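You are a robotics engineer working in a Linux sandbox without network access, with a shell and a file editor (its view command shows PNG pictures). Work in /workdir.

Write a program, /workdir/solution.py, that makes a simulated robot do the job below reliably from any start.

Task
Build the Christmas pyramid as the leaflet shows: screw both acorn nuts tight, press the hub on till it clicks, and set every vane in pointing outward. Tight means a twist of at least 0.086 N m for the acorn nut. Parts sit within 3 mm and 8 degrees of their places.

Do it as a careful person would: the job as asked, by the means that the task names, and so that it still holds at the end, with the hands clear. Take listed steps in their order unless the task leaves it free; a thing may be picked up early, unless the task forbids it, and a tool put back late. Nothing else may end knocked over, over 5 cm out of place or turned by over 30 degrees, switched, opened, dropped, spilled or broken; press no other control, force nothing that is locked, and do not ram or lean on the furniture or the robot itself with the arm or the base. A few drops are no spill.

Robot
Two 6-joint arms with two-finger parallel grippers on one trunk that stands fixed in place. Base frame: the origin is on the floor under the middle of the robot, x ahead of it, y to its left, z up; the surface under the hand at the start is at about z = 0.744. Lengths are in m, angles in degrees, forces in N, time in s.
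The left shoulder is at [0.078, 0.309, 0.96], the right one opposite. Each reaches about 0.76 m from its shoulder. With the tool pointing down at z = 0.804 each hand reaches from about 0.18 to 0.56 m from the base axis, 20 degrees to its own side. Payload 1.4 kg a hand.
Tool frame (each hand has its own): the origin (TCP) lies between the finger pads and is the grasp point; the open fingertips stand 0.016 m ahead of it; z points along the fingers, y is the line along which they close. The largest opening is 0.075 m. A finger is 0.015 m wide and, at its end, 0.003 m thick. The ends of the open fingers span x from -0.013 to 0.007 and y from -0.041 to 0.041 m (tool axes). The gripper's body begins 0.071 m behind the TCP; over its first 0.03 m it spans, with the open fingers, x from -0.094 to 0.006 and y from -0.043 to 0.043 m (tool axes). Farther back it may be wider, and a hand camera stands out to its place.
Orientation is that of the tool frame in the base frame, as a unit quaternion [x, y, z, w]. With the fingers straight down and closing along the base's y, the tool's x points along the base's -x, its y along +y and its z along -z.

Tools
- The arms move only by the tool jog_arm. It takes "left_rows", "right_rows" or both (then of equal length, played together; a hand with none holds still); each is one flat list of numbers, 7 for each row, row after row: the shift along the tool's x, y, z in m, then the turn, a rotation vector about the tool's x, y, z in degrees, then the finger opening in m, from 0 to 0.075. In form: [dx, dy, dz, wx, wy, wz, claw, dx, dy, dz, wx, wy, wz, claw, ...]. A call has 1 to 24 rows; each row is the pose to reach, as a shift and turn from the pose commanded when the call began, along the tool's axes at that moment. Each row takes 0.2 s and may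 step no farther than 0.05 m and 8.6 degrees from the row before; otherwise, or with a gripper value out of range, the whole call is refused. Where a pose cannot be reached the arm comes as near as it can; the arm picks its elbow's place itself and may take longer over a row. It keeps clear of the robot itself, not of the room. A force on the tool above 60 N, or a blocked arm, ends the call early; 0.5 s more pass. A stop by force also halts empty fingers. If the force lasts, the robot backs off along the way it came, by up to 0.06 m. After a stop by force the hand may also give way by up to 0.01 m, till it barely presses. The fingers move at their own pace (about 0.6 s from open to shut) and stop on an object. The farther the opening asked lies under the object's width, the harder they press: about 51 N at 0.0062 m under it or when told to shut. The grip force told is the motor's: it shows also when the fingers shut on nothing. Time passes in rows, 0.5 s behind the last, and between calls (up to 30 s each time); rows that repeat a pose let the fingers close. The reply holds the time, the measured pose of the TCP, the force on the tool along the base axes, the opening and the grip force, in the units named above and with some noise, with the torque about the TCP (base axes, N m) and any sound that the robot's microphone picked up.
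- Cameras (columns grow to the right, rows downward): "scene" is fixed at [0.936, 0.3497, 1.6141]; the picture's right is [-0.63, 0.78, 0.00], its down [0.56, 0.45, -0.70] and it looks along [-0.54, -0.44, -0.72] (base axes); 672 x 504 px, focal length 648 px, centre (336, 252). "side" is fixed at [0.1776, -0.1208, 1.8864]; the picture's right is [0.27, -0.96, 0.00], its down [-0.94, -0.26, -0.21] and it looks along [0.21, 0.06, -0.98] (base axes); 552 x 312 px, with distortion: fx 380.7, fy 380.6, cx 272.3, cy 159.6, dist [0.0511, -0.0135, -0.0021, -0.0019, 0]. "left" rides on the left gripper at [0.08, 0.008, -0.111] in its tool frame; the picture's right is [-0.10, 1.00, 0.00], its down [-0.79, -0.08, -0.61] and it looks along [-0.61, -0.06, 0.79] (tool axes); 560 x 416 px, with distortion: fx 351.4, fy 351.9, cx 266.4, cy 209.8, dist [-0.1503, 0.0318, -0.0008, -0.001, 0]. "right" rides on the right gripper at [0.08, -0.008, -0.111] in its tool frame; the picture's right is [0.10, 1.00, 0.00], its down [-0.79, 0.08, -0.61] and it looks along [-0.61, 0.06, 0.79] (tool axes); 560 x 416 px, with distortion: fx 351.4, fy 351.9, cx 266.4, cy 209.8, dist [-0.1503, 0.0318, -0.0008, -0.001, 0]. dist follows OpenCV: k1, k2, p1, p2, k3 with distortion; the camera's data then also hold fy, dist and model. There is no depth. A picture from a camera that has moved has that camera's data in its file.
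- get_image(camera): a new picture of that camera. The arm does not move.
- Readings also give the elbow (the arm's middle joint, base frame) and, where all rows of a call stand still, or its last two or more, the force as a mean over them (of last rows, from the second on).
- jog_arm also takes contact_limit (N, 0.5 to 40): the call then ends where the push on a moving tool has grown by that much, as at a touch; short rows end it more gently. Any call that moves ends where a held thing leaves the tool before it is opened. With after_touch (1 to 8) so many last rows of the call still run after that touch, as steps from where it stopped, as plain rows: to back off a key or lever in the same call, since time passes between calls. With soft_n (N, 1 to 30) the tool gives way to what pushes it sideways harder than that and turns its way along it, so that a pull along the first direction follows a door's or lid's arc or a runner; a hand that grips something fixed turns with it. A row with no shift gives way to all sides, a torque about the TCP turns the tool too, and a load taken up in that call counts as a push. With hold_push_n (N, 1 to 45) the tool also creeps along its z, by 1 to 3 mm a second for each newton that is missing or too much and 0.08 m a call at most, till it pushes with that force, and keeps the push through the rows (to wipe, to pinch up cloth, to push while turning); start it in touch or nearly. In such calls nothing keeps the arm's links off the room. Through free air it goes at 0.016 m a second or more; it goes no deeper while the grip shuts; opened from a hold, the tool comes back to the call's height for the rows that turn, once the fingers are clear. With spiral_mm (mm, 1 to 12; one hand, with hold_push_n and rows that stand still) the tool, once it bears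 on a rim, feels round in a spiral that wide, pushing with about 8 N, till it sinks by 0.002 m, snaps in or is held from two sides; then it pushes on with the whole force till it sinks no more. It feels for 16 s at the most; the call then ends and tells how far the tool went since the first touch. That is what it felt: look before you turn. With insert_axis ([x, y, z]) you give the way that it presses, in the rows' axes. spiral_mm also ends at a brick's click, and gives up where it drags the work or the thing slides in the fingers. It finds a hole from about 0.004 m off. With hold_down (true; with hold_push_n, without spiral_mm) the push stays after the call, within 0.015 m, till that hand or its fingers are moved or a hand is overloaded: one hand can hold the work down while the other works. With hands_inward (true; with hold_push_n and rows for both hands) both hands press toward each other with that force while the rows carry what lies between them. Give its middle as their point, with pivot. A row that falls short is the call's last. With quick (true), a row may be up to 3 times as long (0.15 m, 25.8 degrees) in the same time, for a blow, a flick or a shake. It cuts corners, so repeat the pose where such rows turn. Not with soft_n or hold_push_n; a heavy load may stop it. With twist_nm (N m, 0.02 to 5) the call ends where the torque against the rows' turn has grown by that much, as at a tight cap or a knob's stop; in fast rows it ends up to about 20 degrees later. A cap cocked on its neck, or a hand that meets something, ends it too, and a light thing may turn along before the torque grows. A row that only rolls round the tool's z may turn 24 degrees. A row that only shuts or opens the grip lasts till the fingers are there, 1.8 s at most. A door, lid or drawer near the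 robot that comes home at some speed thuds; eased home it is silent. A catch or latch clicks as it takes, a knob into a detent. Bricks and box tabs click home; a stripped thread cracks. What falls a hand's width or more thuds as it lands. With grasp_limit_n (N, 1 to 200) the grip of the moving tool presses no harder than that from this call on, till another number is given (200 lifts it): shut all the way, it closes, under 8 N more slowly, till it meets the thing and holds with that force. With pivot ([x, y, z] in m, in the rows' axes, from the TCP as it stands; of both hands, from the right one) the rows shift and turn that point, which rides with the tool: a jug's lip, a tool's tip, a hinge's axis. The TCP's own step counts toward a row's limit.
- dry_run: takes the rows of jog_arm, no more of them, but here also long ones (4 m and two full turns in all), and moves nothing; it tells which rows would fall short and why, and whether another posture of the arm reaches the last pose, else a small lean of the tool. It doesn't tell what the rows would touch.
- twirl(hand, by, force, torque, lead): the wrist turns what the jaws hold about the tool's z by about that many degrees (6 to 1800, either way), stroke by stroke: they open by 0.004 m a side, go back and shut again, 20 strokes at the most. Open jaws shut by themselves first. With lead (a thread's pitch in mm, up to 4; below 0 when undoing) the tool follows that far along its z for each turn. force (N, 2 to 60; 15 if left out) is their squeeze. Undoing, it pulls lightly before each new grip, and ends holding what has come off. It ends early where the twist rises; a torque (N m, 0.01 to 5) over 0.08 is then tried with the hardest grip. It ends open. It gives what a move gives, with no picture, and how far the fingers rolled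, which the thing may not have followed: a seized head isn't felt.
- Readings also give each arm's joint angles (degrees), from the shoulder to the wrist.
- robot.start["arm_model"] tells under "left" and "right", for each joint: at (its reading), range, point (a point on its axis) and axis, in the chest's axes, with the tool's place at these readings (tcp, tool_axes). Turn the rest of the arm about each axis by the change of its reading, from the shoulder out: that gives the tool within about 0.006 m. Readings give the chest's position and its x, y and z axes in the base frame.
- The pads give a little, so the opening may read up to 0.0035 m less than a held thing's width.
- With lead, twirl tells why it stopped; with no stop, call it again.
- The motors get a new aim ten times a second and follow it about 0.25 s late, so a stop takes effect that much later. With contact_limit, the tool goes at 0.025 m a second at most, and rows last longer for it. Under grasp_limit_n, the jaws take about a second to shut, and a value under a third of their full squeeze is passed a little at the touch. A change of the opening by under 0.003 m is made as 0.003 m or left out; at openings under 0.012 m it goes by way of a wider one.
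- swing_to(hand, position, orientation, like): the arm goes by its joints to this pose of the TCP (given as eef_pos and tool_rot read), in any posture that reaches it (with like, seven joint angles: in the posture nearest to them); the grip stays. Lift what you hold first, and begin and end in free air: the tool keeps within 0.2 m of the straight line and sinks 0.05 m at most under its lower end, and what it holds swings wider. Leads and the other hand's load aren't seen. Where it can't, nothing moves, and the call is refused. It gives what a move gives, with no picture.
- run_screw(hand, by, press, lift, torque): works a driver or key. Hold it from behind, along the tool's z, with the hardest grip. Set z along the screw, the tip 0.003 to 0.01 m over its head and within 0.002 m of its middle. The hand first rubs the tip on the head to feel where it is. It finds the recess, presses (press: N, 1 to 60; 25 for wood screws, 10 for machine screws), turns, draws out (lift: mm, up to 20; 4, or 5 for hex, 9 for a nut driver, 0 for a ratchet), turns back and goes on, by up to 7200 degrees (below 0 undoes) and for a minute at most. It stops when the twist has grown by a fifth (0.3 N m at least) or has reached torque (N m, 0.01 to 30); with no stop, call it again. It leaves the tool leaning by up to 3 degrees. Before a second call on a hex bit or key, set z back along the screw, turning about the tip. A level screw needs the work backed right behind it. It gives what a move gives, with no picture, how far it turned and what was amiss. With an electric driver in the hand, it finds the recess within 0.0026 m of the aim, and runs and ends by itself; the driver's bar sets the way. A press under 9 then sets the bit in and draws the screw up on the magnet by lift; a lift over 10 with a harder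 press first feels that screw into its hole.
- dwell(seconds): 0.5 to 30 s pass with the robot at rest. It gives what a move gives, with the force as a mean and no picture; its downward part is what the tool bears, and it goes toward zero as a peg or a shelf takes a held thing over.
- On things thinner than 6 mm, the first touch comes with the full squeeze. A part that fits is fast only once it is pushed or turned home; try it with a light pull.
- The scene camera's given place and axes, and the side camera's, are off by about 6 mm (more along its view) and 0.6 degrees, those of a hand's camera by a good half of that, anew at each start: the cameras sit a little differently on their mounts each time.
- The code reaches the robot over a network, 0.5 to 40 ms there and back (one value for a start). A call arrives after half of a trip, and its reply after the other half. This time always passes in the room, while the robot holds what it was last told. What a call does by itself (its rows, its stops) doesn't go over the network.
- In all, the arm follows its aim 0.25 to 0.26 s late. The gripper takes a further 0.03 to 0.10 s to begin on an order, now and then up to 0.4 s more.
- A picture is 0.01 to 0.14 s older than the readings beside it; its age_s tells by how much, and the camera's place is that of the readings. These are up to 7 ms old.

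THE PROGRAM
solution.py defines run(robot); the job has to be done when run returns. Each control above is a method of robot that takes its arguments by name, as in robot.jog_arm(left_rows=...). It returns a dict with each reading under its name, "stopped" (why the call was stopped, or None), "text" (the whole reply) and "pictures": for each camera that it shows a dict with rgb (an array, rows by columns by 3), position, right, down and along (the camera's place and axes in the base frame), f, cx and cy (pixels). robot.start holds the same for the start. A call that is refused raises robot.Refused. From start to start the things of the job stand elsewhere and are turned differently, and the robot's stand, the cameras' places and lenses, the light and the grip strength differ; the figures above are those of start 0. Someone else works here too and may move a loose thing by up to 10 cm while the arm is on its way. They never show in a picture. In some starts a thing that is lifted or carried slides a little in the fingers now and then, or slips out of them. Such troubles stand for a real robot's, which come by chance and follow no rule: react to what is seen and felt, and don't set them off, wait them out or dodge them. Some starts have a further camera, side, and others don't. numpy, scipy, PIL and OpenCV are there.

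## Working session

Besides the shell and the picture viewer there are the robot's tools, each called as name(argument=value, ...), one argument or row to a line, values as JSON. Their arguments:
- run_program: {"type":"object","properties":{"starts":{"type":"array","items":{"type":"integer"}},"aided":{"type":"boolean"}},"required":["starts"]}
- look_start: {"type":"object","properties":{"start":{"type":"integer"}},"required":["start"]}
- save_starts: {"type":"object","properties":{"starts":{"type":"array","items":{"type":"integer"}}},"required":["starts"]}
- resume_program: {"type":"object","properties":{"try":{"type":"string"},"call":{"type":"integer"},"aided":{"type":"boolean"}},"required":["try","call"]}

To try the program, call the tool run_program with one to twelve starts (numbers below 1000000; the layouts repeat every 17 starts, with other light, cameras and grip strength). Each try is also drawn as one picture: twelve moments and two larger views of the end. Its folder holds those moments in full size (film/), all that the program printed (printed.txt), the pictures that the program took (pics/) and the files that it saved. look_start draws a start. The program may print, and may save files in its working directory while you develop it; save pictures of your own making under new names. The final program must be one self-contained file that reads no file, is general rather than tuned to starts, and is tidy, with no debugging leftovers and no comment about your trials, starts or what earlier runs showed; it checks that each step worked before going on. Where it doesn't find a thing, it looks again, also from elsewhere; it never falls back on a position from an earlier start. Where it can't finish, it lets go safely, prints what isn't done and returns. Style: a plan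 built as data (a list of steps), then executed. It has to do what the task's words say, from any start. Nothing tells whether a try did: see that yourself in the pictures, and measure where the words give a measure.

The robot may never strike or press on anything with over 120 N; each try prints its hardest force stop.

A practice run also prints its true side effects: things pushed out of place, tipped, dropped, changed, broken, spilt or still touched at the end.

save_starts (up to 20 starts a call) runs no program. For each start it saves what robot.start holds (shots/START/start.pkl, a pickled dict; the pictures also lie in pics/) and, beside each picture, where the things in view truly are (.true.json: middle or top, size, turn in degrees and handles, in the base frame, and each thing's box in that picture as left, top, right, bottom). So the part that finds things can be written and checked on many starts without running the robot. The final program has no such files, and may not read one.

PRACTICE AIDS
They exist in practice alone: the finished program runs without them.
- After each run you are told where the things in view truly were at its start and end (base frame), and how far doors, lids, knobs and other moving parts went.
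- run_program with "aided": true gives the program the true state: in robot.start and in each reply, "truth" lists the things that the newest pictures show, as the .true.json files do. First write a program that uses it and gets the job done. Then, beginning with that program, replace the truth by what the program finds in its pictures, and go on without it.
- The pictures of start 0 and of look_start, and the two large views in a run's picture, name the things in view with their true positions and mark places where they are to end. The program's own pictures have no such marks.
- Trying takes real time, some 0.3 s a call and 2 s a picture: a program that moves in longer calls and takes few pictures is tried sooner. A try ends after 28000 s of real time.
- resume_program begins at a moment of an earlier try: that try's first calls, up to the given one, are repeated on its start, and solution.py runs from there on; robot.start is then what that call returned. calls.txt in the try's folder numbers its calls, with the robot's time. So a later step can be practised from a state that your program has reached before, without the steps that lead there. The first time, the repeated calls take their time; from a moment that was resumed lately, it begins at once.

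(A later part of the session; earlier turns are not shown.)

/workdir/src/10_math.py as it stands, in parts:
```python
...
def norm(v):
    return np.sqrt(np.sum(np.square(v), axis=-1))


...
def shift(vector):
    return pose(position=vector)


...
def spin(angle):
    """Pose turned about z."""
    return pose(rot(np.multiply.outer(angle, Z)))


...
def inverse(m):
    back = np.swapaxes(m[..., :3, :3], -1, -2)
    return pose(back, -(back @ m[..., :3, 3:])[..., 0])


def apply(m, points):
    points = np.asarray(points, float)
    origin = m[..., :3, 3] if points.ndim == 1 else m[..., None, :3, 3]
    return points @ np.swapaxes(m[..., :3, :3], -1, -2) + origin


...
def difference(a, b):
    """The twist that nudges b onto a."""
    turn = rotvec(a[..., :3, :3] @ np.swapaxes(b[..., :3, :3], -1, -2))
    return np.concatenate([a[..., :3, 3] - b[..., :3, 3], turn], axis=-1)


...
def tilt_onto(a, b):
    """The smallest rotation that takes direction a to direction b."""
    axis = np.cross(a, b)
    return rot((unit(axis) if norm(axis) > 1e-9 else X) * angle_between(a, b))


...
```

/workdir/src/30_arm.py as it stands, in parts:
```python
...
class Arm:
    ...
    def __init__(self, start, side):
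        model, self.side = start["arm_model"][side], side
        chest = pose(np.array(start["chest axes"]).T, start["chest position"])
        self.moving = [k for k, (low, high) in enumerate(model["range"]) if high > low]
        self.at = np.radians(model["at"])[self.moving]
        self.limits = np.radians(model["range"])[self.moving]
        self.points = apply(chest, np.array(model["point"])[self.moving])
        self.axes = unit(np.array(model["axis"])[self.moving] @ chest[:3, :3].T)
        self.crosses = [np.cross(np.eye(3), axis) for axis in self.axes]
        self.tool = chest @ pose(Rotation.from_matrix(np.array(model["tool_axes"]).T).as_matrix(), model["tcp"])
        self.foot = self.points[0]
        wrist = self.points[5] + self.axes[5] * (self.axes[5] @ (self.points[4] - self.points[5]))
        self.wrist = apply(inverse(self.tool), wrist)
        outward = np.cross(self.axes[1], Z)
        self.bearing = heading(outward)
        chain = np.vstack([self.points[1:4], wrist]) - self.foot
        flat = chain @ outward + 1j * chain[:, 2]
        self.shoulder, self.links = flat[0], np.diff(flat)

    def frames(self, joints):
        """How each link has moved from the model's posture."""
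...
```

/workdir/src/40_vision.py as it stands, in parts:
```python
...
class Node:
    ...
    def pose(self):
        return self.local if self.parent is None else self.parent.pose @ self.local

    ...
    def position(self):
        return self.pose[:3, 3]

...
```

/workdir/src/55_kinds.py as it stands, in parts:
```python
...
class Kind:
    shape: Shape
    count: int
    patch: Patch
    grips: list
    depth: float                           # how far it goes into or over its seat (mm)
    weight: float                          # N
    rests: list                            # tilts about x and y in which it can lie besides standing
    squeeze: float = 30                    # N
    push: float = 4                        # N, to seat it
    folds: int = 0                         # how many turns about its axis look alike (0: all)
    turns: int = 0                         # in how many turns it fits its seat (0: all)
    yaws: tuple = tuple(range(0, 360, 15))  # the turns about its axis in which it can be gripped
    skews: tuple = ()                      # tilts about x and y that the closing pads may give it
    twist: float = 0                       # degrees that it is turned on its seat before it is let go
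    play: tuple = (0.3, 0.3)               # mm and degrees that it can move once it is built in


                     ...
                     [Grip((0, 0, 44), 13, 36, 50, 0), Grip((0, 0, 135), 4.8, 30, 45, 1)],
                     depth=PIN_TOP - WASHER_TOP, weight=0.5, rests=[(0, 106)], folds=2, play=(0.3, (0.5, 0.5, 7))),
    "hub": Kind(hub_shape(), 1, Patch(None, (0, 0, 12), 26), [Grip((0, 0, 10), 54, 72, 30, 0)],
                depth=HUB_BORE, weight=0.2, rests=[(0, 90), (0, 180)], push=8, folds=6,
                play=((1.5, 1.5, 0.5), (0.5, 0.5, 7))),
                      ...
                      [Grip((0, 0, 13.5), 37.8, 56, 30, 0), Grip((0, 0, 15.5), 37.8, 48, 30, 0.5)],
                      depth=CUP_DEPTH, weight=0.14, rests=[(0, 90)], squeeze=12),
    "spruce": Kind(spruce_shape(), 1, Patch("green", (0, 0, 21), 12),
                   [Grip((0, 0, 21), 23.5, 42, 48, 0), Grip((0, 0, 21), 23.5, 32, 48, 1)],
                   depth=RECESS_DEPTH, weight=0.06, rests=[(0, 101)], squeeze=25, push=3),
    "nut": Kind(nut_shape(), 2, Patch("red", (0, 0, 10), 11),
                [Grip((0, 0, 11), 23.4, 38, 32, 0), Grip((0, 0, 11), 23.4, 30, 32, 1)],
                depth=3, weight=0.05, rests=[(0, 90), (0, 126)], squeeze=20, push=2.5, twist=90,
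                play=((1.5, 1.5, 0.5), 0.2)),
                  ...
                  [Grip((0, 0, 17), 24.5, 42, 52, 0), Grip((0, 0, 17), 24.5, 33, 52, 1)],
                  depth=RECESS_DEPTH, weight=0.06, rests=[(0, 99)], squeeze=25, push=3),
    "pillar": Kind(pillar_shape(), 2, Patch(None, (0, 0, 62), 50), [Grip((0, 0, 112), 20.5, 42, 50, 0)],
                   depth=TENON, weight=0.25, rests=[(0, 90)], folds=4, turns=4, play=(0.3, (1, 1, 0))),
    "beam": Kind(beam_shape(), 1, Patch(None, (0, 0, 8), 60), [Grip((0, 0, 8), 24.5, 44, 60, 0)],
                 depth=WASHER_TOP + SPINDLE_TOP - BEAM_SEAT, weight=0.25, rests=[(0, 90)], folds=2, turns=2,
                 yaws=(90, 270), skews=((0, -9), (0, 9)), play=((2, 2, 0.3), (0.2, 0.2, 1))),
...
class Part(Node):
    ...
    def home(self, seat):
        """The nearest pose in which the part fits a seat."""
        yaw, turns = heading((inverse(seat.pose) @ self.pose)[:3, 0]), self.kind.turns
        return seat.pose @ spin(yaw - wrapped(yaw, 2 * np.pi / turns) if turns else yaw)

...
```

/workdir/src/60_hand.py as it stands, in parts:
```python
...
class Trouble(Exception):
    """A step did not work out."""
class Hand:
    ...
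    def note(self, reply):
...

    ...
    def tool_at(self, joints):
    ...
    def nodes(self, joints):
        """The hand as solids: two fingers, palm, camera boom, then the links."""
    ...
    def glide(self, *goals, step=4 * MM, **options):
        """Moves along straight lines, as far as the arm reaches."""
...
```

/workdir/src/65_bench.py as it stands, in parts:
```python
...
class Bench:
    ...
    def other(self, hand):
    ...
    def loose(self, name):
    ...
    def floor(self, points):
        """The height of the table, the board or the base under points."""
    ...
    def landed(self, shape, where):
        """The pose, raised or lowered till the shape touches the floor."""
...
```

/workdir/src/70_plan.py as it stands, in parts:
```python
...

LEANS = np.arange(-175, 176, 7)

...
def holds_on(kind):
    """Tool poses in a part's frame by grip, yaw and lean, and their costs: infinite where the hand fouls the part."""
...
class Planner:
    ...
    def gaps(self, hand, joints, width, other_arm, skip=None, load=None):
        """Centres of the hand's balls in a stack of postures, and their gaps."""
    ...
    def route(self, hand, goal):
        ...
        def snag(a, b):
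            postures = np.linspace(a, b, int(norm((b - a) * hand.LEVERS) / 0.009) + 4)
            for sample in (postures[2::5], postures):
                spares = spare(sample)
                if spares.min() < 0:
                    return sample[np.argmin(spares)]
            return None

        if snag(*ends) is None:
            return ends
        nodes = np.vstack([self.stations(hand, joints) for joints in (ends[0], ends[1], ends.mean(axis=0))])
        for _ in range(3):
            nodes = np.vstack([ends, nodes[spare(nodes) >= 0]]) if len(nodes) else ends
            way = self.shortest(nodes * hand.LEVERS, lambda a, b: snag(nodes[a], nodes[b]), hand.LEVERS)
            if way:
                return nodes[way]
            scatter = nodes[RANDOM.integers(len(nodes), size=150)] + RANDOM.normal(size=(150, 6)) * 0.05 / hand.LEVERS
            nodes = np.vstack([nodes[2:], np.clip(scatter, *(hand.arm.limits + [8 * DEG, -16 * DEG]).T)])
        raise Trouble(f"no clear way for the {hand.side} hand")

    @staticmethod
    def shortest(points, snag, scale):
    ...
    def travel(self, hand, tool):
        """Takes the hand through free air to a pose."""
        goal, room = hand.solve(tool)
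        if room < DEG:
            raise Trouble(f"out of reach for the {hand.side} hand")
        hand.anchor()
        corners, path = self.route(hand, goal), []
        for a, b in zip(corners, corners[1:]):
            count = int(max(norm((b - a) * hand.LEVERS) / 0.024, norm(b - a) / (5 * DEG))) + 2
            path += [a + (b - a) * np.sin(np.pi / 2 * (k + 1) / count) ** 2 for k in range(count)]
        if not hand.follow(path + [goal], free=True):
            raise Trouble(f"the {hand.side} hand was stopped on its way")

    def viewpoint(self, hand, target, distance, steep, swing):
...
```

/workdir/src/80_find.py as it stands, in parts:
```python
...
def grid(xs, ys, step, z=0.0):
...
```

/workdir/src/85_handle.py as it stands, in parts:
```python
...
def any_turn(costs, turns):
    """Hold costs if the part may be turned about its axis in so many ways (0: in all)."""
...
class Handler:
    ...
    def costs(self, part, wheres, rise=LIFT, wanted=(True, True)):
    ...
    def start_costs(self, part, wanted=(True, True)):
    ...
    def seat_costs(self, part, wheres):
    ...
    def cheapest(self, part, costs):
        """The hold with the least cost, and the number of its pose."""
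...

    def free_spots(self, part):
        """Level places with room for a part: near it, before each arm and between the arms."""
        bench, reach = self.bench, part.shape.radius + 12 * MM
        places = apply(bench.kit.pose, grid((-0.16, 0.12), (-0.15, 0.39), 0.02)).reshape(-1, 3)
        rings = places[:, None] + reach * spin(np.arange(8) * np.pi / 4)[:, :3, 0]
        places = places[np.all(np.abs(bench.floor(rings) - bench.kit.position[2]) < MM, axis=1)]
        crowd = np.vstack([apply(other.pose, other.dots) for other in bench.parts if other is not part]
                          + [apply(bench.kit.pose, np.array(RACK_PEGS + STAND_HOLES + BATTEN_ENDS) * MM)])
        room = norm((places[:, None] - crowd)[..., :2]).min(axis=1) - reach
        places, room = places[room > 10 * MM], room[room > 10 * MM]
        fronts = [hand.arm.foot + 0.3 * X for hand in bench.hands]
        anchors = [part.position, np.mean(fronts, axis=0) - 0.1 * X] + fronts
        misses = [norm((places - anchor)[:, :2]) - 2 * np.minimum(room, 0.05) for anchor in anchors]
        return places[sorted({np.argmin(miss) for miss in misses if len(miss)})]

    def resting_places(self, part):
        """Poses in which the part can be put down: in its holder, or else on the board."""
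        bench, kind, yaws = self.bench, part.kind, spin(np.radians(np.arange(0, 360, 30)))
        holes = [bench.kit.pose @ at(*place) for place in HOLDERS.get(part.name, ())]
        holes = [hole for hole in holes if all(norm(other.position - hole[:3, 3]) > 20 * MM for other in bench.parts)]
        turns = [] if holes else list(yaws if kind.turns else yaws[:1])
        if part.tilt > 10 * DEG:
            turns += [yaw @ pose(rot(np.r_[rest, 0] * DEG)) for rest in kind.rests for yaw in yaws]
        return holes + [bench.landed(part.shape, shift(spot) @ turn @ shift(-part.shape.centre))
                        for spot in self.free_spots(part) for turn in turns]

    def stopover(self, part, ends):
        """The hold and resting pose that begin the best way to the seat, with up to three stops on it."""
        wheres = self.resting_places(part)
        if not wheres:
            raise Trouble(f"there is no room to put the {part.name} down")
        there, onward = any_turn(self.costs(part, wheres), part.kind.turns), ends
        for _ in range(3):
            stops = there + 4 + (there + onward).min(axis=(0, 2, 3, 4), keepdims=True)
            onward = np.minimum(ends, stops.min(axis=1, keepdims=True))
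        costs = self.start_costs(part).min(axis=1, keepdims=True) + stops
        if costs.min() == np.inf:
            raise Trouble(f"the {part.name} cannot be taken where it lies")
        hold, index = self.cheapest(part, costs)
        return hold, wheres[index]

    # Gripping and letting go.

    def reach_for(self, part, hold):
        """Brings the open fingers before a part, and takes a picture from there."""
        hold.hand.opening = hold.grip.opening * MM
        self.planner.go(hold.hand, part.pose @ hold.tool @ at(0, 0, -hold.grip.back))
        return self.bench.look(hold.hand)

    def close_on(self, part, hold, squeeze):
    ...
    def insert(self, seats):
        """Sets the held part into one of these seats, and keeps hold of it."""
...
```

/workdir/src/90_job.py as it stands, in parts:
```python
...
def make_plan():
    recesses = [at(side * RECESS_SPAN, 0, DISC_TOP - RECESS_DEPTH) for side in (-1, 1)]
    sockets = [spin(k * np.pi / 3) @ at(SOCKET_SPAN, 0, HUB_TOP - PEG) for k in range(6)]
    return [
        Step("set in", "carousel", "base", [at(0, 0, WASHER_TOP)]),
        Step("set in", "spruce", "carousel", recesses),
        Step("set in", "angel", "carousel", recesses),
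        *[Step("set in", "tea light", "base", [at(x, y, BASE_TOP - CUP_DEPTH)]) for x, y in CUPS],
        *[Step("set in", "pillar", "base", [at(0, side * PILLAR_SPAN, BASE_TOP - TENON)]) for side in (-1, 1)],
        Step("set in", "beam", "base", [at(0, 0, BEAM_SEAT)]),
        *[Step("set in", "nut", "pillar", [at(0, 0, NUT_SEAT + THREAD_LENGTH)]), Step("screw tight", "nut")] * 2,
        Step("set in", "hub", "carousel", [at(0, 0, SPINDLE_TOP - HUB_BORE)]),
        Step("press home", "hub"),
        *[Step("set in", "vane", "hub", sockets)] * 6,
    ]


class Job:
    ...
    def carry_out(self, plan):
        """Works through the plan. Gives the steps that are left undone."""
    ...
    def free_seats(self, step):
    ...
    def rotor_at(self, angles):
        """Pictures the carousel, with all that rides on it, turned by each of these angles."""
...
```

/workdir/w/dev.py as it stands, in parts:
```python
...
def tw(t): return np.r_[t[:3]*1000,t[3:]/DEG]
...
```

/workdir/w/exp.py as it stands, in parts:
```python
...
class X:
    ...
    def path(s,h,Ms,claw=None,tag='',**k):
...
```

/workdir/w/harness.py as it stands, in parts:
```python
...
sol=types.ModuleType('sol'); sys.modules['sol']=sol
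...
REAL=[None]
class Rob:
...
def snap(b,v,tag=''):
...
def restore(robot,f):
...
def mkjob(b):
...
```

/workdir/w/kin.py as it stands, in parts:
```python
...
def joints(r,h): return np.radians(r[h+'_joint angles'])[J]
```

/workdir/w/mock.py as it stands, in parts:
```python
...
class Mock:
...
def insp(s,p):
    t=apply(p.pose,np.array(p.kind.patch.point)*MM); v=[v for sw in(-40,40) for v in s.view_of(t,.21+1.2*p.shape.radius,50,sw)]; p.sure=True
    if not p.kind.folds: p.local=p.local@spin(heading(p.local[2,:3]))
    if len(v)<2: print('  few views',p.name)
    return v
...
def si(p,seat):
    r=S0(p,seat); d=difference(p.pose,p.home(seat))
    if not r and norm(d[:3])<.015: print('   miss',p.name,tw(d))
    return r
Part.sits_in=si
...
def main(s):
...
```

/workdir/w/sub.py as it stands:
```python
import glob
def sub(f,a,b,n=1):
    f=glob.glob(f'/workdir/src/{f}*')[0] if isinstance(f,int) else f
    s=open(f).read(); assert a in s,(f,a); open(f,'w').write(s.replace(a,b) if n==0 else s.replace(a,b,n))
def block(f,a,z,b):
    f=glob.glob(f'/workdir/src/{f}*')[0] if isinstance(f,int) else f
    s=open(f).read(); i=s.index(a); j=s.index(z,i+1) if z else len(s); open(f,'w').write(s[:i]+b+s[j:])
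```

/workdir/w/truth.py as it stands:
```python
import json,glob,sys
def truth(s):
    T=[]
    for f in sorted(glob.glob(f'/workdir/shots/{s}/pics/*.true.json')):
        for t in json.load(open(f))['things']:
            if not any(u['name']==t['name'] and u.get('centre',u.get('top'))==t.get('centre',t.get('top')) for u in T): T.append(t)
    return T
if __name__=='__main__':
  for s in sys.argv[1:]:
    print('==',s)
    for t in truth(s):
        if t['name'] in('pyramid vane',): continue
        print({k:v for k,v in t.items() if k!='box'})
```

```bash
cd /workdir; cat > w/t24.py <<'EOF'
from mock import *
s,k=sys.argv[1],int(sys.argv[2])
b,V=restore(None,f'found{s}.pkl'); J=mkjob(b); M=REAL[0]=Mock(b); M.J=J; plan=make_plan(); J.carry_out(plan[:k]); H=J.handler
st=plan[k]; p=b.loose(st.name)[0]; seats=J.free_seats(st)
def show(t,c):
    for h in (0,1): m=c[h].min(axis=(0,1,2)); print(t,'LR'[h],' '.join('%d:%.1f'%(l,v) for l,v in zip(LEANS,m) if v<np.inf))
show('start',H.start_costs(p))
show('ends',np.concatenate([H.seat_costs(p,[seats[0].pose]) for _ in J.rotor_at(np.radians(np.arange(0,360,30)))],axis=1))
print(H.free_spots(p)*1000,[(q.name,q.position[:2]*1000) for q in b.parts if q.name!='vane'])
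W=np.array(H.resting_places(p)); up=W[:,2,2]>.9
show('up',H.costs(p,W[up])); show('lying',H.costs(p,W[~up]))
EOF
python3 w/t24.py 2 1;python3 w/t24.py 6 9
```

```text
start L -105:1.4 -98:1.5 -91:2.1 -84:3.5 84:1.0 91:0.7 98:0.6 105:0.6 112:0.7 119:0.8 126:1.0 133:1.2 140:1.4
start R 
ends L -49:1.0 -42:0.8 -35:0.8 -28:1.8 -21:1.2 -14:1.0 -7:1.1 0:1.7 42:2.2 49:1.0 56:1.2
ends R -49:3.2 -42:0.9 -35:0.9 -28:2.1 -21:1.7 -14:1.2 -7:1.4 0:2.3 42:2.2 49:1.0 56:1.8
[[358.75 -60.95 753.66]
 [473.48 320.67 753.66]
 [494.86 220.96 753.66]] [('beam', array([298.23,  48.22])), ('pillar', array([542.06, 351.62])), ('pillar', array([541.23, 411.61])), ('carousel', array([457.24,  49.74])), ('hub', array([388.  , 264.85])), ('tea light', array([278.19, 267.68])), ('tea light', array([329.48, 435.68])), ('tea light', array([271.12, 407.2 ])), ('nut', array([393.13, 329.77])), ('nut', array([399.57, 454.78])), ('angel', array([441.85, 388.18])), ('spruce', array([469.11, 476.61])), ('tea light', array([348.81, 358.13]))]
up L -35:0.6 -28:0.5 -21:0.4 -14:0.4 -7:0.3 0:0.3 7:0.3 14:0.4 21:0.4 28:0.5 35:0.6 42:0.8 49:1.1 56:3.9
up R -28:0.7 -21:0.5 -14:0.4 -7:0.3 0:0.3 7:0.3 14:0.4 21:0.4 28:0.5 35:0.7 42:0.9 49:1.5 56:4.0
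lying L -133:0.9 -126:0.8 -119:0.7 -112:0.6 -105:0.5 -98:0.5 -91:0.6 -84:0.8 -77:0.9 -70:1.1 -63:1.3 -56:1.6 70:0.9 77:0.8 84:0.7 91:0.6 98:0.5 105:0.5 112:0.6 119:0.8 126:1.0 133:1.2 140:1.4 147:1.8
lying R -119:0.7 -112:0.6 -105:0.5 -98:0.5 -91:0.6 -84:0.8 -77:0.9 -70:1.1 -63:1.4 -56:2.1 77:1.3 84:0.7 91:0.6 98:0.5 105:0.5 112:0.7 119:0.8 126:1.0 133:1.2 140:1.8
start L -21:2.2 -14:1.2 -7:0.5 0:0.3 7:0.3 14:0.4 21:0.5 28:0.6 35:0.7 42:0.9 49:1.5
start R -14:1.9 -7:0.7 0:0.4 7:0.3 14:0.4 21:0.5 28:0.6 35:0.9
ends L -35:2.1 56:1.1 63:1.4 70:2.5
ends R 42:0.8 49:0.9 56:1.1 63:1.3 70:2.3
[] [('beam', array([380.88,  -5.75])), ('pillar', array([530.73, -96.85])), ('pillar', array([547.36,  50.22])), ('carousel', array([539.04, -23.32])), ('hub', array([495.6 , 143.11])), ('tea light', array([468.32, -66.74])), ('tea light', array([479.8 ,  34.81])), ('tea light', array([598.29, -81.44])), ('tea light', array([609.77,  20.11])), ('spruce', array([553.84,   3.93])), ('nut', array([540.97, 248.54])), ('nut', array([686.89, 377.99])), ('angel', array([524.25, -50.56]))]Traceback (most recent call last):
  File "/workdir/w/t24.py", line 10, in <module>
    W=np.array(H.resting_places(p)); up=W[:,2,2]>.9
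                                        ~^^^^^^^
IndexError: too many indices for array: array is 1-dimensional, but 3 were indexed
```

```bash
cd /workdir/w; python3 - <<'EOF'
from sub import *
sub(70,'LEANS = np.arange(-175, 176, 7)','LEANS = np.unique(np.outer((-1, 1), np.r_[0:43:7, 46:63:4, 68:170:8]))')
sub(55,'''    squeeze: float = 30 ''','''    settle: float = 0                      # a tilt from which it rights itself when let go
    squeeze: float = 30 ''')
sub(55,'rests=[(0, 101)],','rests=[(0, 101)], settle=16,')
sub(55,'rests=[(0, 99)],','rests=[(0, 99)], settle=17,')
sub(55,'rests=[(0, 90), (0, 126)],','rests=[(0, 126), (0, 90)], settle=40,')
sub(55,'rests=[(0, 90)], squeeze=12','rests=[(0, 90)], settle=25, squeeze=12')
sub(55,'rests=[(0, 90), (0, 180)],','rests=[(0, 90), (0, 180)], settle=25,')
sub(55,'rests=[(0, 106)],','rests=[(0, 106)], settle=20,')
sub(55,'Patch(None, (0, 0, 8), 60), [Grip((0, 0, 8), 24.5, 44, 60, 0)],','Patch(None, (0, 0, 8), 60),\n                 [Grip((0, y, 8), 24.5, 42, 60, abs(y) / 25) for y in (0, -22, 22, -44, 44)],')
sub(55,'folds=2, turns=2,','folds=2, turns=1,')
sub(90,'[at(0, 0, BEAM_SEAT)]','[at(0, 0, BEAM_SEAT) @ spin(turn) for turn in (0, np.pi)]')
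block(85,'    def free_spots(','    # Gripping and','''    def free_spots(self, part):
        """Level places with room for a part: near it, between the arms and before each of them."""
        bench, reach = self.bench, part.shape.radius + 8 * MM
        places = apply(bench.kit.pose, grid((-0.16, 0.12), (-0.15, 0.54), 0.015)).reshape(-1, 3)
        places[:, 2] = bench.floor(places)
        rings = bench.floor(places[:, None] + reach * spin(np.arange(12) * np.pi / 6)[:, :3, 0])
        places = places[(np.ptp(rings, axis=1) < MM) & (places[:, 2] < bench.kit.position[2] + MM)]
        crowd = np.vstack([apply(other.pose, other.dots) for other in bench.parts if other is not part]
                          + [apply(bench.kit.pose, np.array(RACK_PEGS + STAND_HOLES + BATTEN_ENDS) * MM)])
        room = norm((places[:, None] - crowd)[..., :2]).min(axis=1) - reach
        places, room, spots = places[room > 8 * MM], room[room > 8 * MM], []
        feet = [hand.arm.foot for hand in bench.hands]
        nearest = min(feet, key=lambda foot: norm(foot - part.position))
        for anchor in [part.position, np.mean(feet, axis=0) + 0.2 * X, nearest + 0.42 * X] + [foot + 0.3 * X for foot in feet]:
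            if len(places):
                spots.append(places[np.argmin(norm((places - anchor)[:, :2]) - 2 * np.minimum(room, 0.05))])
                apart = norm(places - spots[-1]) > 0.05
                places, room = places[apart], room[apart]
        return spots

    def resting_places(self, part):
        """Poses in which the part can be let go, and for each the number of the one in which it comes to rest."""
        bench, kind, yaws = self.bench, part.kind, spin(np.radians(np.arange(0, 360, 30)))
        wheres = [bench.kit.pose @ at(*place) for place in HOLDERS.get(part.name, ())]
        wheres = [hole for hole in wheres if all(norm(other.position - hole[:3, 3]) > 20 * MM for other in bench.parts)]
        turns, tipped = [] if wheres else list(yaws if kind.turns else yaws[:1]), []
        if part.tilt > 10 * DEG:
            turns += list(yaws @ pose(rot(np.r_[kind.rests[0], 0] * DEG)))
            tipped = list(yaws @ pose(rot(kind.settle * DEG * Y))) if kind.settle else []
        rests = list(range(len(wheres)))
        for spot in self.free_spots(part):
            rests += [len(wheres) + k for k in range(len(turns))] + [len(wheres)] * len(tipped)
            wheres += [bench.landed(part.shape, shift(spot) @ turn @ shift(-part.shape.centre)) for turn in turns + tipped]
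        return np.array(wheres), rests

    def stopover(self, part, ends):
        """The hold and the pose to put the part down in that begin the best way to the seat."""
        wheres, rests = self.resting_places(part)
        if not rests:
            raise Trouble(f"there is no room to put the {part.name} down")
        level = np.abs((wheres[:, None, None, None] @ holds_on(part.kind)[0])[..., 2, 1]) < 0.01
        there, onward = any_turn(self.costs(part, wheres, wanted=(level, level)), part.kind.turns), ends
        for _ in range(3):
            stops = there + 1.5 + (there + onward).min(axis=(0, 2, 3, 4), keepdims=True)[:, rests]
            onward = np.minimum(ends, stops.min(axis=1, keepdims=True))
        costs = self.start_costs(part).min(axis=1, keepdims=True) + stops
        if costs.min() == np.inf:
            raise Trouble(f"the {part.name} cannot be taken where it lies")
        hold, index = self.cheapest(part, costs)
        return hold, wheres[index]

''')
sub('/workdir/w/mock.py',"    if not p.kind.folds:","    if getattr(p,'moved',0) and p.tilt<45*DEG: p.local=s.bench.landed(p.shape,pose(tilt_onto(p.axis,Z)@p.local[:3,:3],p.position))\n    p.moved=1\n    if not p.kind.folds:")
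EOF
cd ..; export OMP_NUM_THREADS=1 OPENBLAS_NUM_THREADS=1; (timeout 550 python3 w/mock.py 1 2 3 6  > /tmp/a.txt 2>&1 & timeout 550 python3 w/mock.py 7 9 10 12  > /tmp/b.txt 2>&1; wait); cat /tmp/a.txt /tmp/b.txt | grep -v "miss nut\|nut is not seen"| uniq -c | sed 's/ van:.*//; s/ \(tea\|pil\):[^ ]*//g'
```

```text
      5 set in nut: no clear way for the right hand
      1 1 UNDONE 10 cpu 33 t 843 calls 407 car:L-28/1.4 spr:L84/1.3 STOP-spr:L84/7.8 TURN-car:L58/1.2 spr:L-54/4.2 ang:R46/3.3 bea:R-14/1.2 nut:L-28/1.7 span135-nut:R35/6.1 nut:L35/1.8 nut:R-21/4.5
      1 2 ok cpu 33 t 1341 calls 674 car:L-14/0.8 spr:L100/0.5 STOP-spr:L100/7.5 TURN-car:R58/1.3 spr:L-54/4.9 ang:L-35/2.0 bea:L21/1.2 nut:L14/1.0 span195-nut:L7/4.7 nut:L28/1.1 span120-nut:R35/6.6 hub:L21/1.2
      1    MOCK unreachable [ 45.8   67.69  13.75  80.49  66.49 -47.98]
      1    MOCK unreachable [ 46.02  66.48  13.75  80.59  66.88 -47.71]
      1 3 ok cpu 29 t 1252 calls 627 car:L-14/0.9 spr:L100/0.6 STOP-spr:L68/6.6 spr:L-35/1.7 ang:L-14/1.8 bea:R14/1.1 nut:L14/1.2 span195-nut:L7/5.0 nut:L28/1.6 span195-nut:R7/4.1 hub:L-21/2.1
      5 set in nut: no clear way for the left hand
      1 6 UNDONE 12 cpu 34 t 678 calls 343 car:L-35/2.5 spr:L-35/1.6 ang:L100/2.8 STOP-ang:L-100/9.4 TURN-car:L58/1.5 ang:L-42/3.5 bea:R35/3.7 nut:L21/1.3 nut:L-35/2.9 nut:L-35/2.9 nut:L-35/2.9 nut:L-35/2.9 nut:L-35/2.9
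      1 7 ok cpu 25 t 1238 calls 629 car:R-35/1.5 spr:L-100/0.9 STOP-spr:L-100/5.6 spr:R-42/3.1 bea:R-21/1.1 nut:L35/2.3 span195-nut:R7/5.2 nut:L28/1.3 STOP-nut:L28/4.9 nut:R7/1.1 span195-nut:R7/4.2 hub:R14/1.1
      1    miss spruce [-0.44  0.4  -3.    0.1   0.11  0.  ]
      1    miss spruce [-0.47  0.02 -2.86  0.07  0.1   0.  ]
      5 set in nut: the nut cannot be taken where it lies
      1 9 UNDONE 10 cpu 24 t 769 calls 392 car:L58/2.5 spr:L50/1.9 ang:L-100/0.5 STOP-ang:L68/4.9 ang:R-21/3.6 bea:R-28/1.5 nut:R28/1.3 span135-nut:R28/5.8 nut:L42/2.3
      1 10 ok cpu 38 t 1420 calls 709 car:L-14/1.0 spr:L-14/1.5 ang:L-21/3.4 bea:L28/1.3 nut:L-132/1.5 STOP-nut:L-124/8.1 nut:R92/4.3 span150-nut:L28/5.6 nut:L116/1.7 STOP-nut:L116/8.6 nut:L92/4.6 span135-nut:R46/6.5 hub:L21/1.3
      1 12 ok cpu 36 t 1209 calls 626 car:L-14/0.8 spr:L-14/1.4 ang:L84/0.7 STOP-ang:L84/8.2 TURN-car:L21/1.5 ang:L-50/4.9 bea:L14/2.1 nut:L-7/1.0 span195-nut:L7/4.1 nut:L-21/1.3 span195-nut:R7/4.5 hub:L-14/1.7
```

```bash
cd /workdir; cat > w/t25.py <<'EOF'
from mock import *
R0=Planner.route
def route(s,h,goal):
    try: return R0(s,h,goal)
    except Trouble:
        pickle.dump((s.bench,h.side,goal),open(f'runs/route{sys.argv[1]}.pkl','wb')); print(h.side,h.joints/DEG,goal/DEG,h.held,h.pose[:3,3],h.tool_at(goal)[:3,3],h.width,h.opening)
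        o=s.bench.other(h); c,g=s.gaps(h,np.array([h.joints,goal]),max(h.width,h.opening),o.nodes(o.joints),load=h.held); print(g.min(1),g.argmin(1),o.joints/DEG,o.pose[:3,3]); traceback.print_stack(limit=6); sys.exit()
Planner.route=route
main(sys.argv[1])
EOF
export OMP_NUM_THREADS=1 OPENBLAS_NUM_THREADS=1; (python3 w/t25.py 1 > /tmp/a.txt 2>&1 & python3 w/t25.py 6 > /tmp/b.txt 2>&1; wait); cat /tmp/a.txt /tmp/b.txt | grep -v "^    "
```

```text
  File "/workdir/src/90_job.py", line 95, in set_in
  File "/workdir/src/85_handle.py", line 213, in insert
  File "/workdir/src/85_handle.py", line 166, in carry
  File "/workdir/src/70_plan.py", line 203, in go
  File "/workdir/src/70_plan.py", line 173, in travel
  File "/workdir/w/t25.py", line 7, in route
   miss nut [-2.63 -2.65 -1.35 -0.05 -0.05  0.  ]
set in nut: the nut is not seen in its seat
right [  5.49  33.34 108.46  32.09  68.53 106.54] [ 33.64  27.91  87.95  62.14 109.69 -99.31] <sol.Part object at 0x7f52b6ec1fd0> [ 0.45 -0.17  0.82] [ 0.45 -0.16  0.93] 0.0224 0.0
[-0.01  0.01] [216 213] [-23.58   1.55  99.89  78.99  89.2  -23.97] [0.27 0.4  1.  ]
  File "/workdir/src/90_job.py", line 95, in set_in
  File "/workdir/src/85_handle.py", line 213, in insert
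  File "/workdir/src/85_handle.py", line 166, in carry
  File "/workdir/src/70_plan.py", line 203, in go
  File "/workdir/src/70_plan.py", line 173, in travel
  File "/workdir/w/t25.py", line 7, in route
   miss nut [-1.9  -3.03 -2.14  0.13 -0.02  0.  ]
set in nut: the nut is not seen in its seat
left [12.95 66.35 50.94 59.45 53.86 94.55] [ 41.9   53.8   48.72  69.3  123.79 -99.63] <sol.Part object at 0x7f5a96af9f10> [0.55 0.05 0.82] [0.54 0.05 0.94] 0.0224 0.0
[-0.01  0.01] [237 213] [-21.87  -0.39 101.95  79.38  91.08 -23.84] [ 0.27 -0.4   1.  ]
```

```bash
cd /workdir/w; python3 - <<'EOF'
from sub import *
sub(30,'''        self.shoulder, self.links = flat[0], np.diff(flat)
''','''        self.shoulder, self.links = flat[0], np.diff(flat)
        self.limits[2, 0] = self.at[2] + np.angle(self.links[1] / self.links[0]) + 8 * DEG
''')
sub(70,'''        corners, path = self.route(hand, goal), []
''','''        corners, path = self.route(hand, goal), []
        if corners is None:
            hand.glide(shift(0.05 * Z) @ hand.pose, step=8 * MM)
            corners = self.route(hand, goal)
        if corners is None:
            raise Trouble(f"no clear way for the {hand.side} hand")
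''')
sub(70,'''        raise Trouble(f"no clear way for the {hand.side} hand")

    @static''','''        return None

    @static''')
sub('/workdir/w/mock.py',"    if not r and norm(d[:3])<.015: print('   miss',p.name,tw(d))\n    return r","    return norm(d[:3])<.006")
EOF
cat > dbg.py <<'EOF'
from harness import *
import harness
T0=time.time(); CUR=[None]
def hooks():
    sys.stdout=open('log.txt','w',buffering=1)
    L=Bench.look
    def look(s,hand):
        b=hand.pose; b0=s.base.pose; v=L(s,hand); v.n=s.robot.n; d=tw(difference(hand.pose,b)); e=tw(difference(s.base.pose,b0))[[0,1,5]]
        print('  look',s.robot.n,hand.side[0],'q %.2f'%v.quality,np.round(d,1),'base',np.round(e,1),'LOOK?' if v.quality<.5 else ''); return v
    Bench.look=look
    M=Bench.measure
    def measure(s,part,views,*a,**k):
        b=part.local; f=M(s,part,views,*a,**k); who=sys._getframe(1).f_code.co_name
        if who!='fitted': print('  %s'%who,part.name,'q %.2f'%f.quality,f.count,np.round(tw(difference(part.local,b)),1)); snap(s,views[-1])
        return f
    Bench.measure=measure
    F=Bench.follow
    def follow(s,part,view):
        b=part.local; r=F(s,part,view)
        if part in s.parts: print('  follow',part.name,np.round(tw(difference(part.local,b)),1),np.round(part.local[:3,3]/MM,1)); snap(s,view)
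        return r
    Bench.follow=follow
    def wrap(cls,name,before=None,after=None):
        f=getattr(cls,name)
        def g(s,*a,**k):
            if before: before(s,*a,**k)
            r=f(s,*a,**k)
            if after: after(r,s,*a,**k)
            return r
        setattr(cls,name,g)
    kp=lambda b,p:'%s %s tilt %.0f'%(p.name,np.round(apply(inverse(b.kit.pose),p.position)/MM),p.tilt/DEG)
    wrap(Finder,'examine',after=lambda r,s,*a:r[0]>.42 and print('  examine %.2f'%r[0],kp(s.bench,r[1])))
    wrap(Finder,'inspect',lambda s,p,*a:print(' inspect',kp(s.bench,p)),lambda r,s,p,*a:[snap(s.bench,v) for v in r])
    wrap(Finder,'spot',after=lambda r,s,V:[snap(s.bench,v) for v in V])
    def ch(s,p,c):
        who=sys._getframe(2).f_code.co_name; i=np.unravel_index(np.argmin(c),c.shape)
        if who!='pick': print(' choose',who,p.name,'LR'[i[0]],'pose',i[1],'grip',i[2],'yaw',p.kind.yaws[i[3]],'lean',LEANS[i[4]],'cost %.1f'%c.min())
    wrap(Handler,'cheapest',ch)
    wrap(Handler,'squeeze',after=lambda r,s,p,f:st(s.hold.hand,'  grip %d %s'%(s.bench.robot.n,np.round(tw(difference(s.hold.hand.pose,p.pose@s.hold.tool)),1))))
    wrap(Handler,'poise',after=lambda r,s,t:print('  poised',s.bench.robot.n,np.round(tw(difference(s.hold.hand.held.pose,t@s.hold.hand.held.local)),1)))
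    wrap(Handler,'lower',after=lambda r,s,t:st(s.hold.hand,'  lowered %d %s %s'%(s.bench.robot.n,r,np.round(tw(difference(s.hold.hand.pose,t)),1))))
    wrap(Handler,'put_down',lambda s,w:print(' put_down',np.round(apply(inverse(s.bench.kit.pose),w[:3,3])/MM),np.round(w[:3,2],2)))
    def si(r,p,seat):
        d=tw(difference(p.pose,p.home(seat)))
        if norm(d[:3])<25: print('  sits' if r else '  SITS NOT',np.round(d,1))
    wrap(Part,'sits_in',after=si)
    def fo(r,h,path,free=False,**k):
        who=sys._getframe(2).f_code.co_name
        if who=='twist' or 'twist_nm' in k: st(h,'  %s %d j6 %.1f'%(who,h.robot.n,h.joints[5]/DEG))
    wrap(Hand,'follow',after=fo)
    def step(J,stp,attempt):
        n=J.bench.robot.n; print('==',stp.action,stp.name,'attempt',attempt,'call',n,'t %.0f'%max(h.reply['t'] for h in J.bench.hands),'wall %.0f cpu %.0f'%(time.time()-T0,time.process_time()))
        pickle.dump((J.bench,getattr(J,'k',0)),open(f'ck_{n}.pkl','wb'))
    def done(r,J,*a): J.k=getattr(J,'k',0)+1
    for n in('set_in','screw_tight','press_home'): wrap(Job,n,step,done)
def full(robot,limit=99):
    hooks(); mp=sol.make_plan; sol.make_plan=lambda:mp()[:limit]
    try: sol.run(Rob(robot))
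    except Exception: traceback.print_exc(file=sys.stdout)
    print('END wall %.0f cpu %.0f'%(time.time()-T0,time.process_time()))
def resume(robot,f,limit=99):
    hooks(); b,k=restore(robot,f); J=mkjob(b); J.k=k
    try:
        for h in b.hands: h.note(robot.start)
        print('undone',len(J.carry_out(make_plan()[k:k+limit])))
    except Exception: traceback.print_exc(file=sys.stdout)
    print('END wall %.0f cpu %.0f'%(time.time()-T0,time.process_time())); return J
EOF
cat > ../solution.py <<'EOF'
import sys; sys.path.insert(0,'/workdir/w')
import dbg
def run(robot): dbg.full(robot,3)
EOF
cd ..; df -h . | tail -1; du -sh runs; python3 w/mock.py 9 | cut -c1-700
```

```text
/dev/vda        252G  2.7G   79G   4% /
1.1G	runs
9 ok cpu 25 t 1254 calls 653 car:L58/2.5 spr:L50/1.9 ang:L-100/0.5 STOP-ang:L68/4.9 ang:R-21/3.6 tea:R14/1.7 tea:R21/2.2 tea:R-14/1.7 tea:R28/2.7 pil:R58/2.4 pil:L42/1.5 bea:R-28/1.5 nut:R28/1.3 span135-nut:R28/5.8 nut:L42/2.3 span120-nut:R35/6.6 hub:R21/1.2 van:R28/3.5 van:R28/3.4 van:R42/4.9 TURN-van:R35/1.2 van:R28/3.0 TURN-van:R28/1.0 van:R28/2.9 TURN-van:R28/1.0 van:R28/2.9
```

run_program(
  starts=[34,35,43,47],
)

```text
start 34: the program ran to its end; ended at 248 s after 111 calls; force stops 0; side effects: none; picture: runs/030_start34/film.png
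truly, at the start (base frame, m): carousel with spindle middle [0.526, 0.007, 0.835], turned -171.0 degrees; turned angel middle [0.485, 0.249, 0.769], turned -110.0 degrees; turned spruce middle [0.336, 0.182, 0.781], turned 5.0 degrees; turned pillar middle [0.557, 0.122, 0.829], turned -96.0 degrees; turned pillar middle [0.563, 0.182, 0.829], turned -96.0 degrees; cross beam middle [0.28, -0.152, 0.769], turned -96.0 degrees; pyramid vane middle [0.472, -0.351, 0.782], turned -6.0 degrees; pyramid vane middle [0.464, -0.431, 0.782], turned -6.0 degrees; pyramid vane middle [0.456, -0.511, 0.782], turned -6.0 degrees; pyramid vane middle [0.322, -0.337, 0.782], turned -6.0 degrees; pyramid vane middle [0.314, -0.416, 0.782], turned -6.0 degrees; pyramid vane middle [0.307, -0.496, 0.782], turned -6.0 degrees; wax tea light middle [0.341, 0.044, 0.764], turned 177.0 degrees; wax tea light middle [0.269, 0.069, 0.76], turned -146.0 degrees; wax tea light middle [0.332, 0.135, 0.764], turned -96.0 degrees; wax tea light middle [0.336, 0.26, 0.759], turned -126.0 degrees
truly, at the end (base frame, m): carousel with spindle middle [0.438, -0.167, 0.856], turned 79.0 degrees; turned angel middle [0.407, -0.161, 0.805], turned -47.0 degrees; turned spruce middle [0.468, -0.173, 0.805], turned -135.0 degrees; turned pillar middle [0.557, 0.122, 0.829], turned -96.0 degrees; turned pillar middle [0.563, 0.182, 0.829], turned -96.0 degrees; cross beam middle [0.28, -0.152, 0.769], turned -96.0 degrees; pyramid vane middle [0.472, -0.351, 0.782], turned -6.0 degrees; pyramid vane middle [0.464, -0.431, 0.782], turned -6.0 degrees; pyramid vane middle [0.456, -0.511, 0.782], turned -6.0 degrees; pyramid vane middle [0.322, -0.337, 0.782], turned -6.0 degrees; pyramid vane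 middle [0.314, -0.416, 0.782], turned -6.0 degrees; pyramid vane middle [0.307, -0.496, 0.782], turned -6.0 degrees; wax tea light middle [0.341, 0.044, 0.764], turned 177.0 degrees; wax tea light middle [0.269, 0.069, 0.759], turned -146.0 degrees; wax tea light middle [0.332, 0.135, 0.764], turned -96.0 degrees; wax tea light middle [0.336, 0.26, 0.758], turned -126.0 degrees

start 35: the program ran to its end; ended at 324 s after 132 calls; force stops 0; side effects: none; picture: runs/030_start35/film.png
truly, at the start (base frame, m): carousel with spindle middle [0.505, 0.116, 0.828], turned -57.0 degrees; turned angel middle [0.36, 0.215, 0.773], turned 146.0 degrees; turned spruce middle [0.53, 0.366, 0.747], turned 14.0 degrees; turned pillar middle [0.52, 0.217, 0.822], turned -87.0 degrees; turned pillar middle [0.517, 0.277, 0.822], turned -87.0 degrees; cross beam middle [0.286, -0.095, 0.762], turned -87.0 degrees; pyramid vane middle [0.506, -0.265, 0.775], turned 3.0 degrees; pyramid vane middle [0.509, -0.344, 0.775], turned 3.0 degrees; pyramid vane middle [0.513, -0.424, 0.775], turned 3.0 degrees; pyramid vane middle [0.356, -0.272, 0.775], turned 3.0 degrees; pyramid vane middle [0.36, -0.352, 0.775], turned 3.0 degrees; pyramid vane middle [0.364, -0.432, 0.775], turned 3.0 degrees; wax tea light middle [0.303, 0.056, 0.757], turned -87.0 degrees; wax tea light middle [0.251, 0.303, 0.757], turned 43.0 degrees; wax tea light middle [0.284, 0.226, 0.757], turned 105.0 degrees; wax tea light middle [0.396, 0.319, 0.753], turned 1.0 degrees
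truly, at the end (base frame, m): carousel with spindle middle [0.445, -0.087, 0.849], turned -14.0 degrees; turned angel middle [0.437, -0.117, 0.797], turned -165.0 degrees; turned spruce middle [0.452, -0.057, 0.797], turned 122.0 degrees; turned pillar middle [0.52, 0.217, 0.822], turned -87.0 degrees; turned pillar middle [0.517, 0.277, 0.822], turned -87.0 degrees; cross beam middle [0.286, -0.095, 0.762], turned -87.0 degrees; pyramid vane middle [0.506, -0.265, 0.775], turned 3.0 degrees; pyramid vane middle [0.509, -0.344, 0.775], turned 3.0 degrees; pyramid vane middle [0.513, -0.424, 0.775], turned 3.0 degrees; pyramid vane middle [0.356, -0.272, 0.775], turned 3.0 degrees; pyramid vane middle [0.36, -0.352, 0.775], turned 3.0 degrees; pyramid vane middle [0.364, -0.432, 0.775], turned 3.0 degrees; wax tea light middle [0.303, 0.056, 0.757], turned -87.0 degrees; wax tea light middle [0.251, 0.303, 0.757], turned 43.0 degrees; wax tea light middle [0.284, 0.226, 0.757], turned 105.0 degrees; wax tea light middle [0.396, 0.319, 0.753], turned 1.0 degrees

start 43: the program ran to its end; ended at 394 s after 174 calls; force stops 0; side effects: none; picture: runs/030_start43/film.png
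truly, at the start (base frame, m): carousel with spindle middle [0.633, 0.006, 0.838], turned -64.0 degrees; turned angel middle [0.5, 0.262, 0.757], turned -176.0 degrees; turned spruce middle [0.569, 0.206, 0.784], turned 94.0 degrees; turned pillar middle [0.66, 0.104, 0.833], turned -94.0 degrees; turned pillar middle [0.664, 0.164, 0.833], turned -94.0 degrees; cross beam middle [0.39, -0.178, 0.773], turned -94.0 degrees; pyramid vane middle [0.587, -0.372, 0.785], turned -4.0 degrees; pyramid vane middle [0.581, -0.452, 0.785], turned -4.0 degrees; pyramid vane middle [0.575, -0.532, 0.785], turned -4.0 degrees; pyramid vane middle [0.437, -0.361, 0.785], turned -4.0 degrees; pyramid vane middle [0.432, -0.441, 0.785], turned -4.0 degrees; pyramid vane middle [0.426, -0.521, 0.785], turned -4.0 degrees; wax tea light middle [0.425, -0.03, 0.768], turned -94.0 degrees; wax tea light middle [0.43, 0.04, 0.768], turned -94.0 degrees; wax tea light middle [0.435, 0.11, 0.768], turned -94.0 degrees; wax tea light middle [0.433, 0.204, 0.768], turned 79.0 degrees
truly, at the end (base frame, m): carousel with spindle middle [0.549, -0.19, 0.859], turned -100.0 degrees; turned angel middle [0.58, -0.195, 0.808], turned -175.0 degrees; turned spruce middle [0.518, -0.184, 0.808], turned 134.0 degrees; turned pillar middle [0.66, 0.104, 0.833], turned -94.0 degrees; turned pillar middle [0.664, 0.164, 0.833], turned -94.0 degrees; cross beam middle [0.39, -0.178, 0.773], turned -94.0 degrees; pyramid vane middle [0.587, -0.372, 0.785], turned -4.0 degrees; pyramid vane middle [0.581, -0.452, 0.785], turned -4.0 degrees; pyramid vane middle [0.575, -0.532, 0.785], turned -4.0 degrees; pyramid vane middle [0.437, -0.361, 0.785], turned -4.0 degrees; pyramid vane middle [0.432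, -0.441, 0.785], turned -4.0 degrees; pyramid vane middle [0.426, -0.521, 0.785], turned -4.0 degrees; wax tea light middle [0.425, -0.03, 0.768], turned -94.0 degrees; wax tea light middle [0.43, 0.04, 0.768], turned -94.0 degrees; wax tea light middle [0.435, 0.11, 0.768], turned -94.0 degrees; wax tea light middle [0.433, 0.204, 0.768], turned 79.0 degrees

start 47: the program ran to its end; ended at 268 s after 114 calls; force stops 0; side effects: none; picture: runs/030_start47/film.png
truly, at the start (base frame, m): carousel with spindle middle [0.539, 0.122, 0.832], turned 91.0 degrees; turned angel middle [0.377, 0.259, 0.778], turned 55.0 degrees; turned spruce middle [0.43, 0.252, 0.778], turned 178.0 degrees; turned pillar middle [0.56, 0.195, 0.827], turned -93.0 degrees; turned pillar middle [0.563, 0.255, 0.827], turned -93.0 degrees; cross beam middle [0.295, -0.091, 0.767], turned -93.0 degrees; pyramid vane middle [0.496, -0.282, 0.78], turned -3.0 degrees; pyramid vane middle [0.491, -0.362, 0.78], turned -3.0 degrees; pyramid vane middle [0.487, -0.442, 0.78], turned -3.0 degrees; pyramid vane middle [0.346, -0.274, 0.78], turned -3.0 degrees; pyramid vane middle [0.342, -0.354, 0.78], turned -3.0 degrees; pyramid vane middle [0.337, -0.434, 0.78], turned -3.0 degrees; wax tea light middle [0.327, 0.057, 0.762], turned -93.0 degrees; wax tea light middle [0.315, 0.254, 0.762], turned -76.0 degrees; wax tea light middle [0.531, 0.317, 0.75], turned 89.0 degrees; wax tea light middle [0.356, 0.322, 0.756], turned 46.0 degrees
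truly, at the end (base frame, m): carousel with spindle middle [0.454, -0.1, 0.853], turned -30.0 degrees; turned angel middle [0.438, -0.127, 0.802], turned -9.0 degrees; turned spruce middle [0.47, -0.074, 0.802], turned -154.0 degrees; turned pillar middle [0.56, 0.195, 0.827], turned -93.0 degrees; turned pillar middle [0.563, 0.255, 0.827], turned -93.0 degrees; cross beam middle [0.295, -0.091, 0.767], turned -93.0 degrees; pyramid vane middle [0.496, -0.282, 0.78], turned -3.0 degrees; pyramid vane middle [0.491, -0.362, 0.78], turned -3.0 degrees; pyramid vane middle [0.487, -0.442, 0.78], turned -3.0 degrees; pyramid vane middle [0.346, -0.274, 0.78], turned -3.0 degrees; pyramid vane middle [0.342, -0.354, 0.78], turned -3.0 degrees; pyramid vane middle [0.337, -0.434, 0.78], turned -3.0 degrees; wax tea light middle [0.327, 0.057, 0.762], turned -93.0 degrees; wax tea light middle [0.315, 0.254, 0.762], turned -76.0 degrees; wax tea light middle [0.531, 0.317, 0.75], turned 89.0 degrees; wax tea light middle [0.356, 0.323, 0.756], turned 46.0 degrees
```

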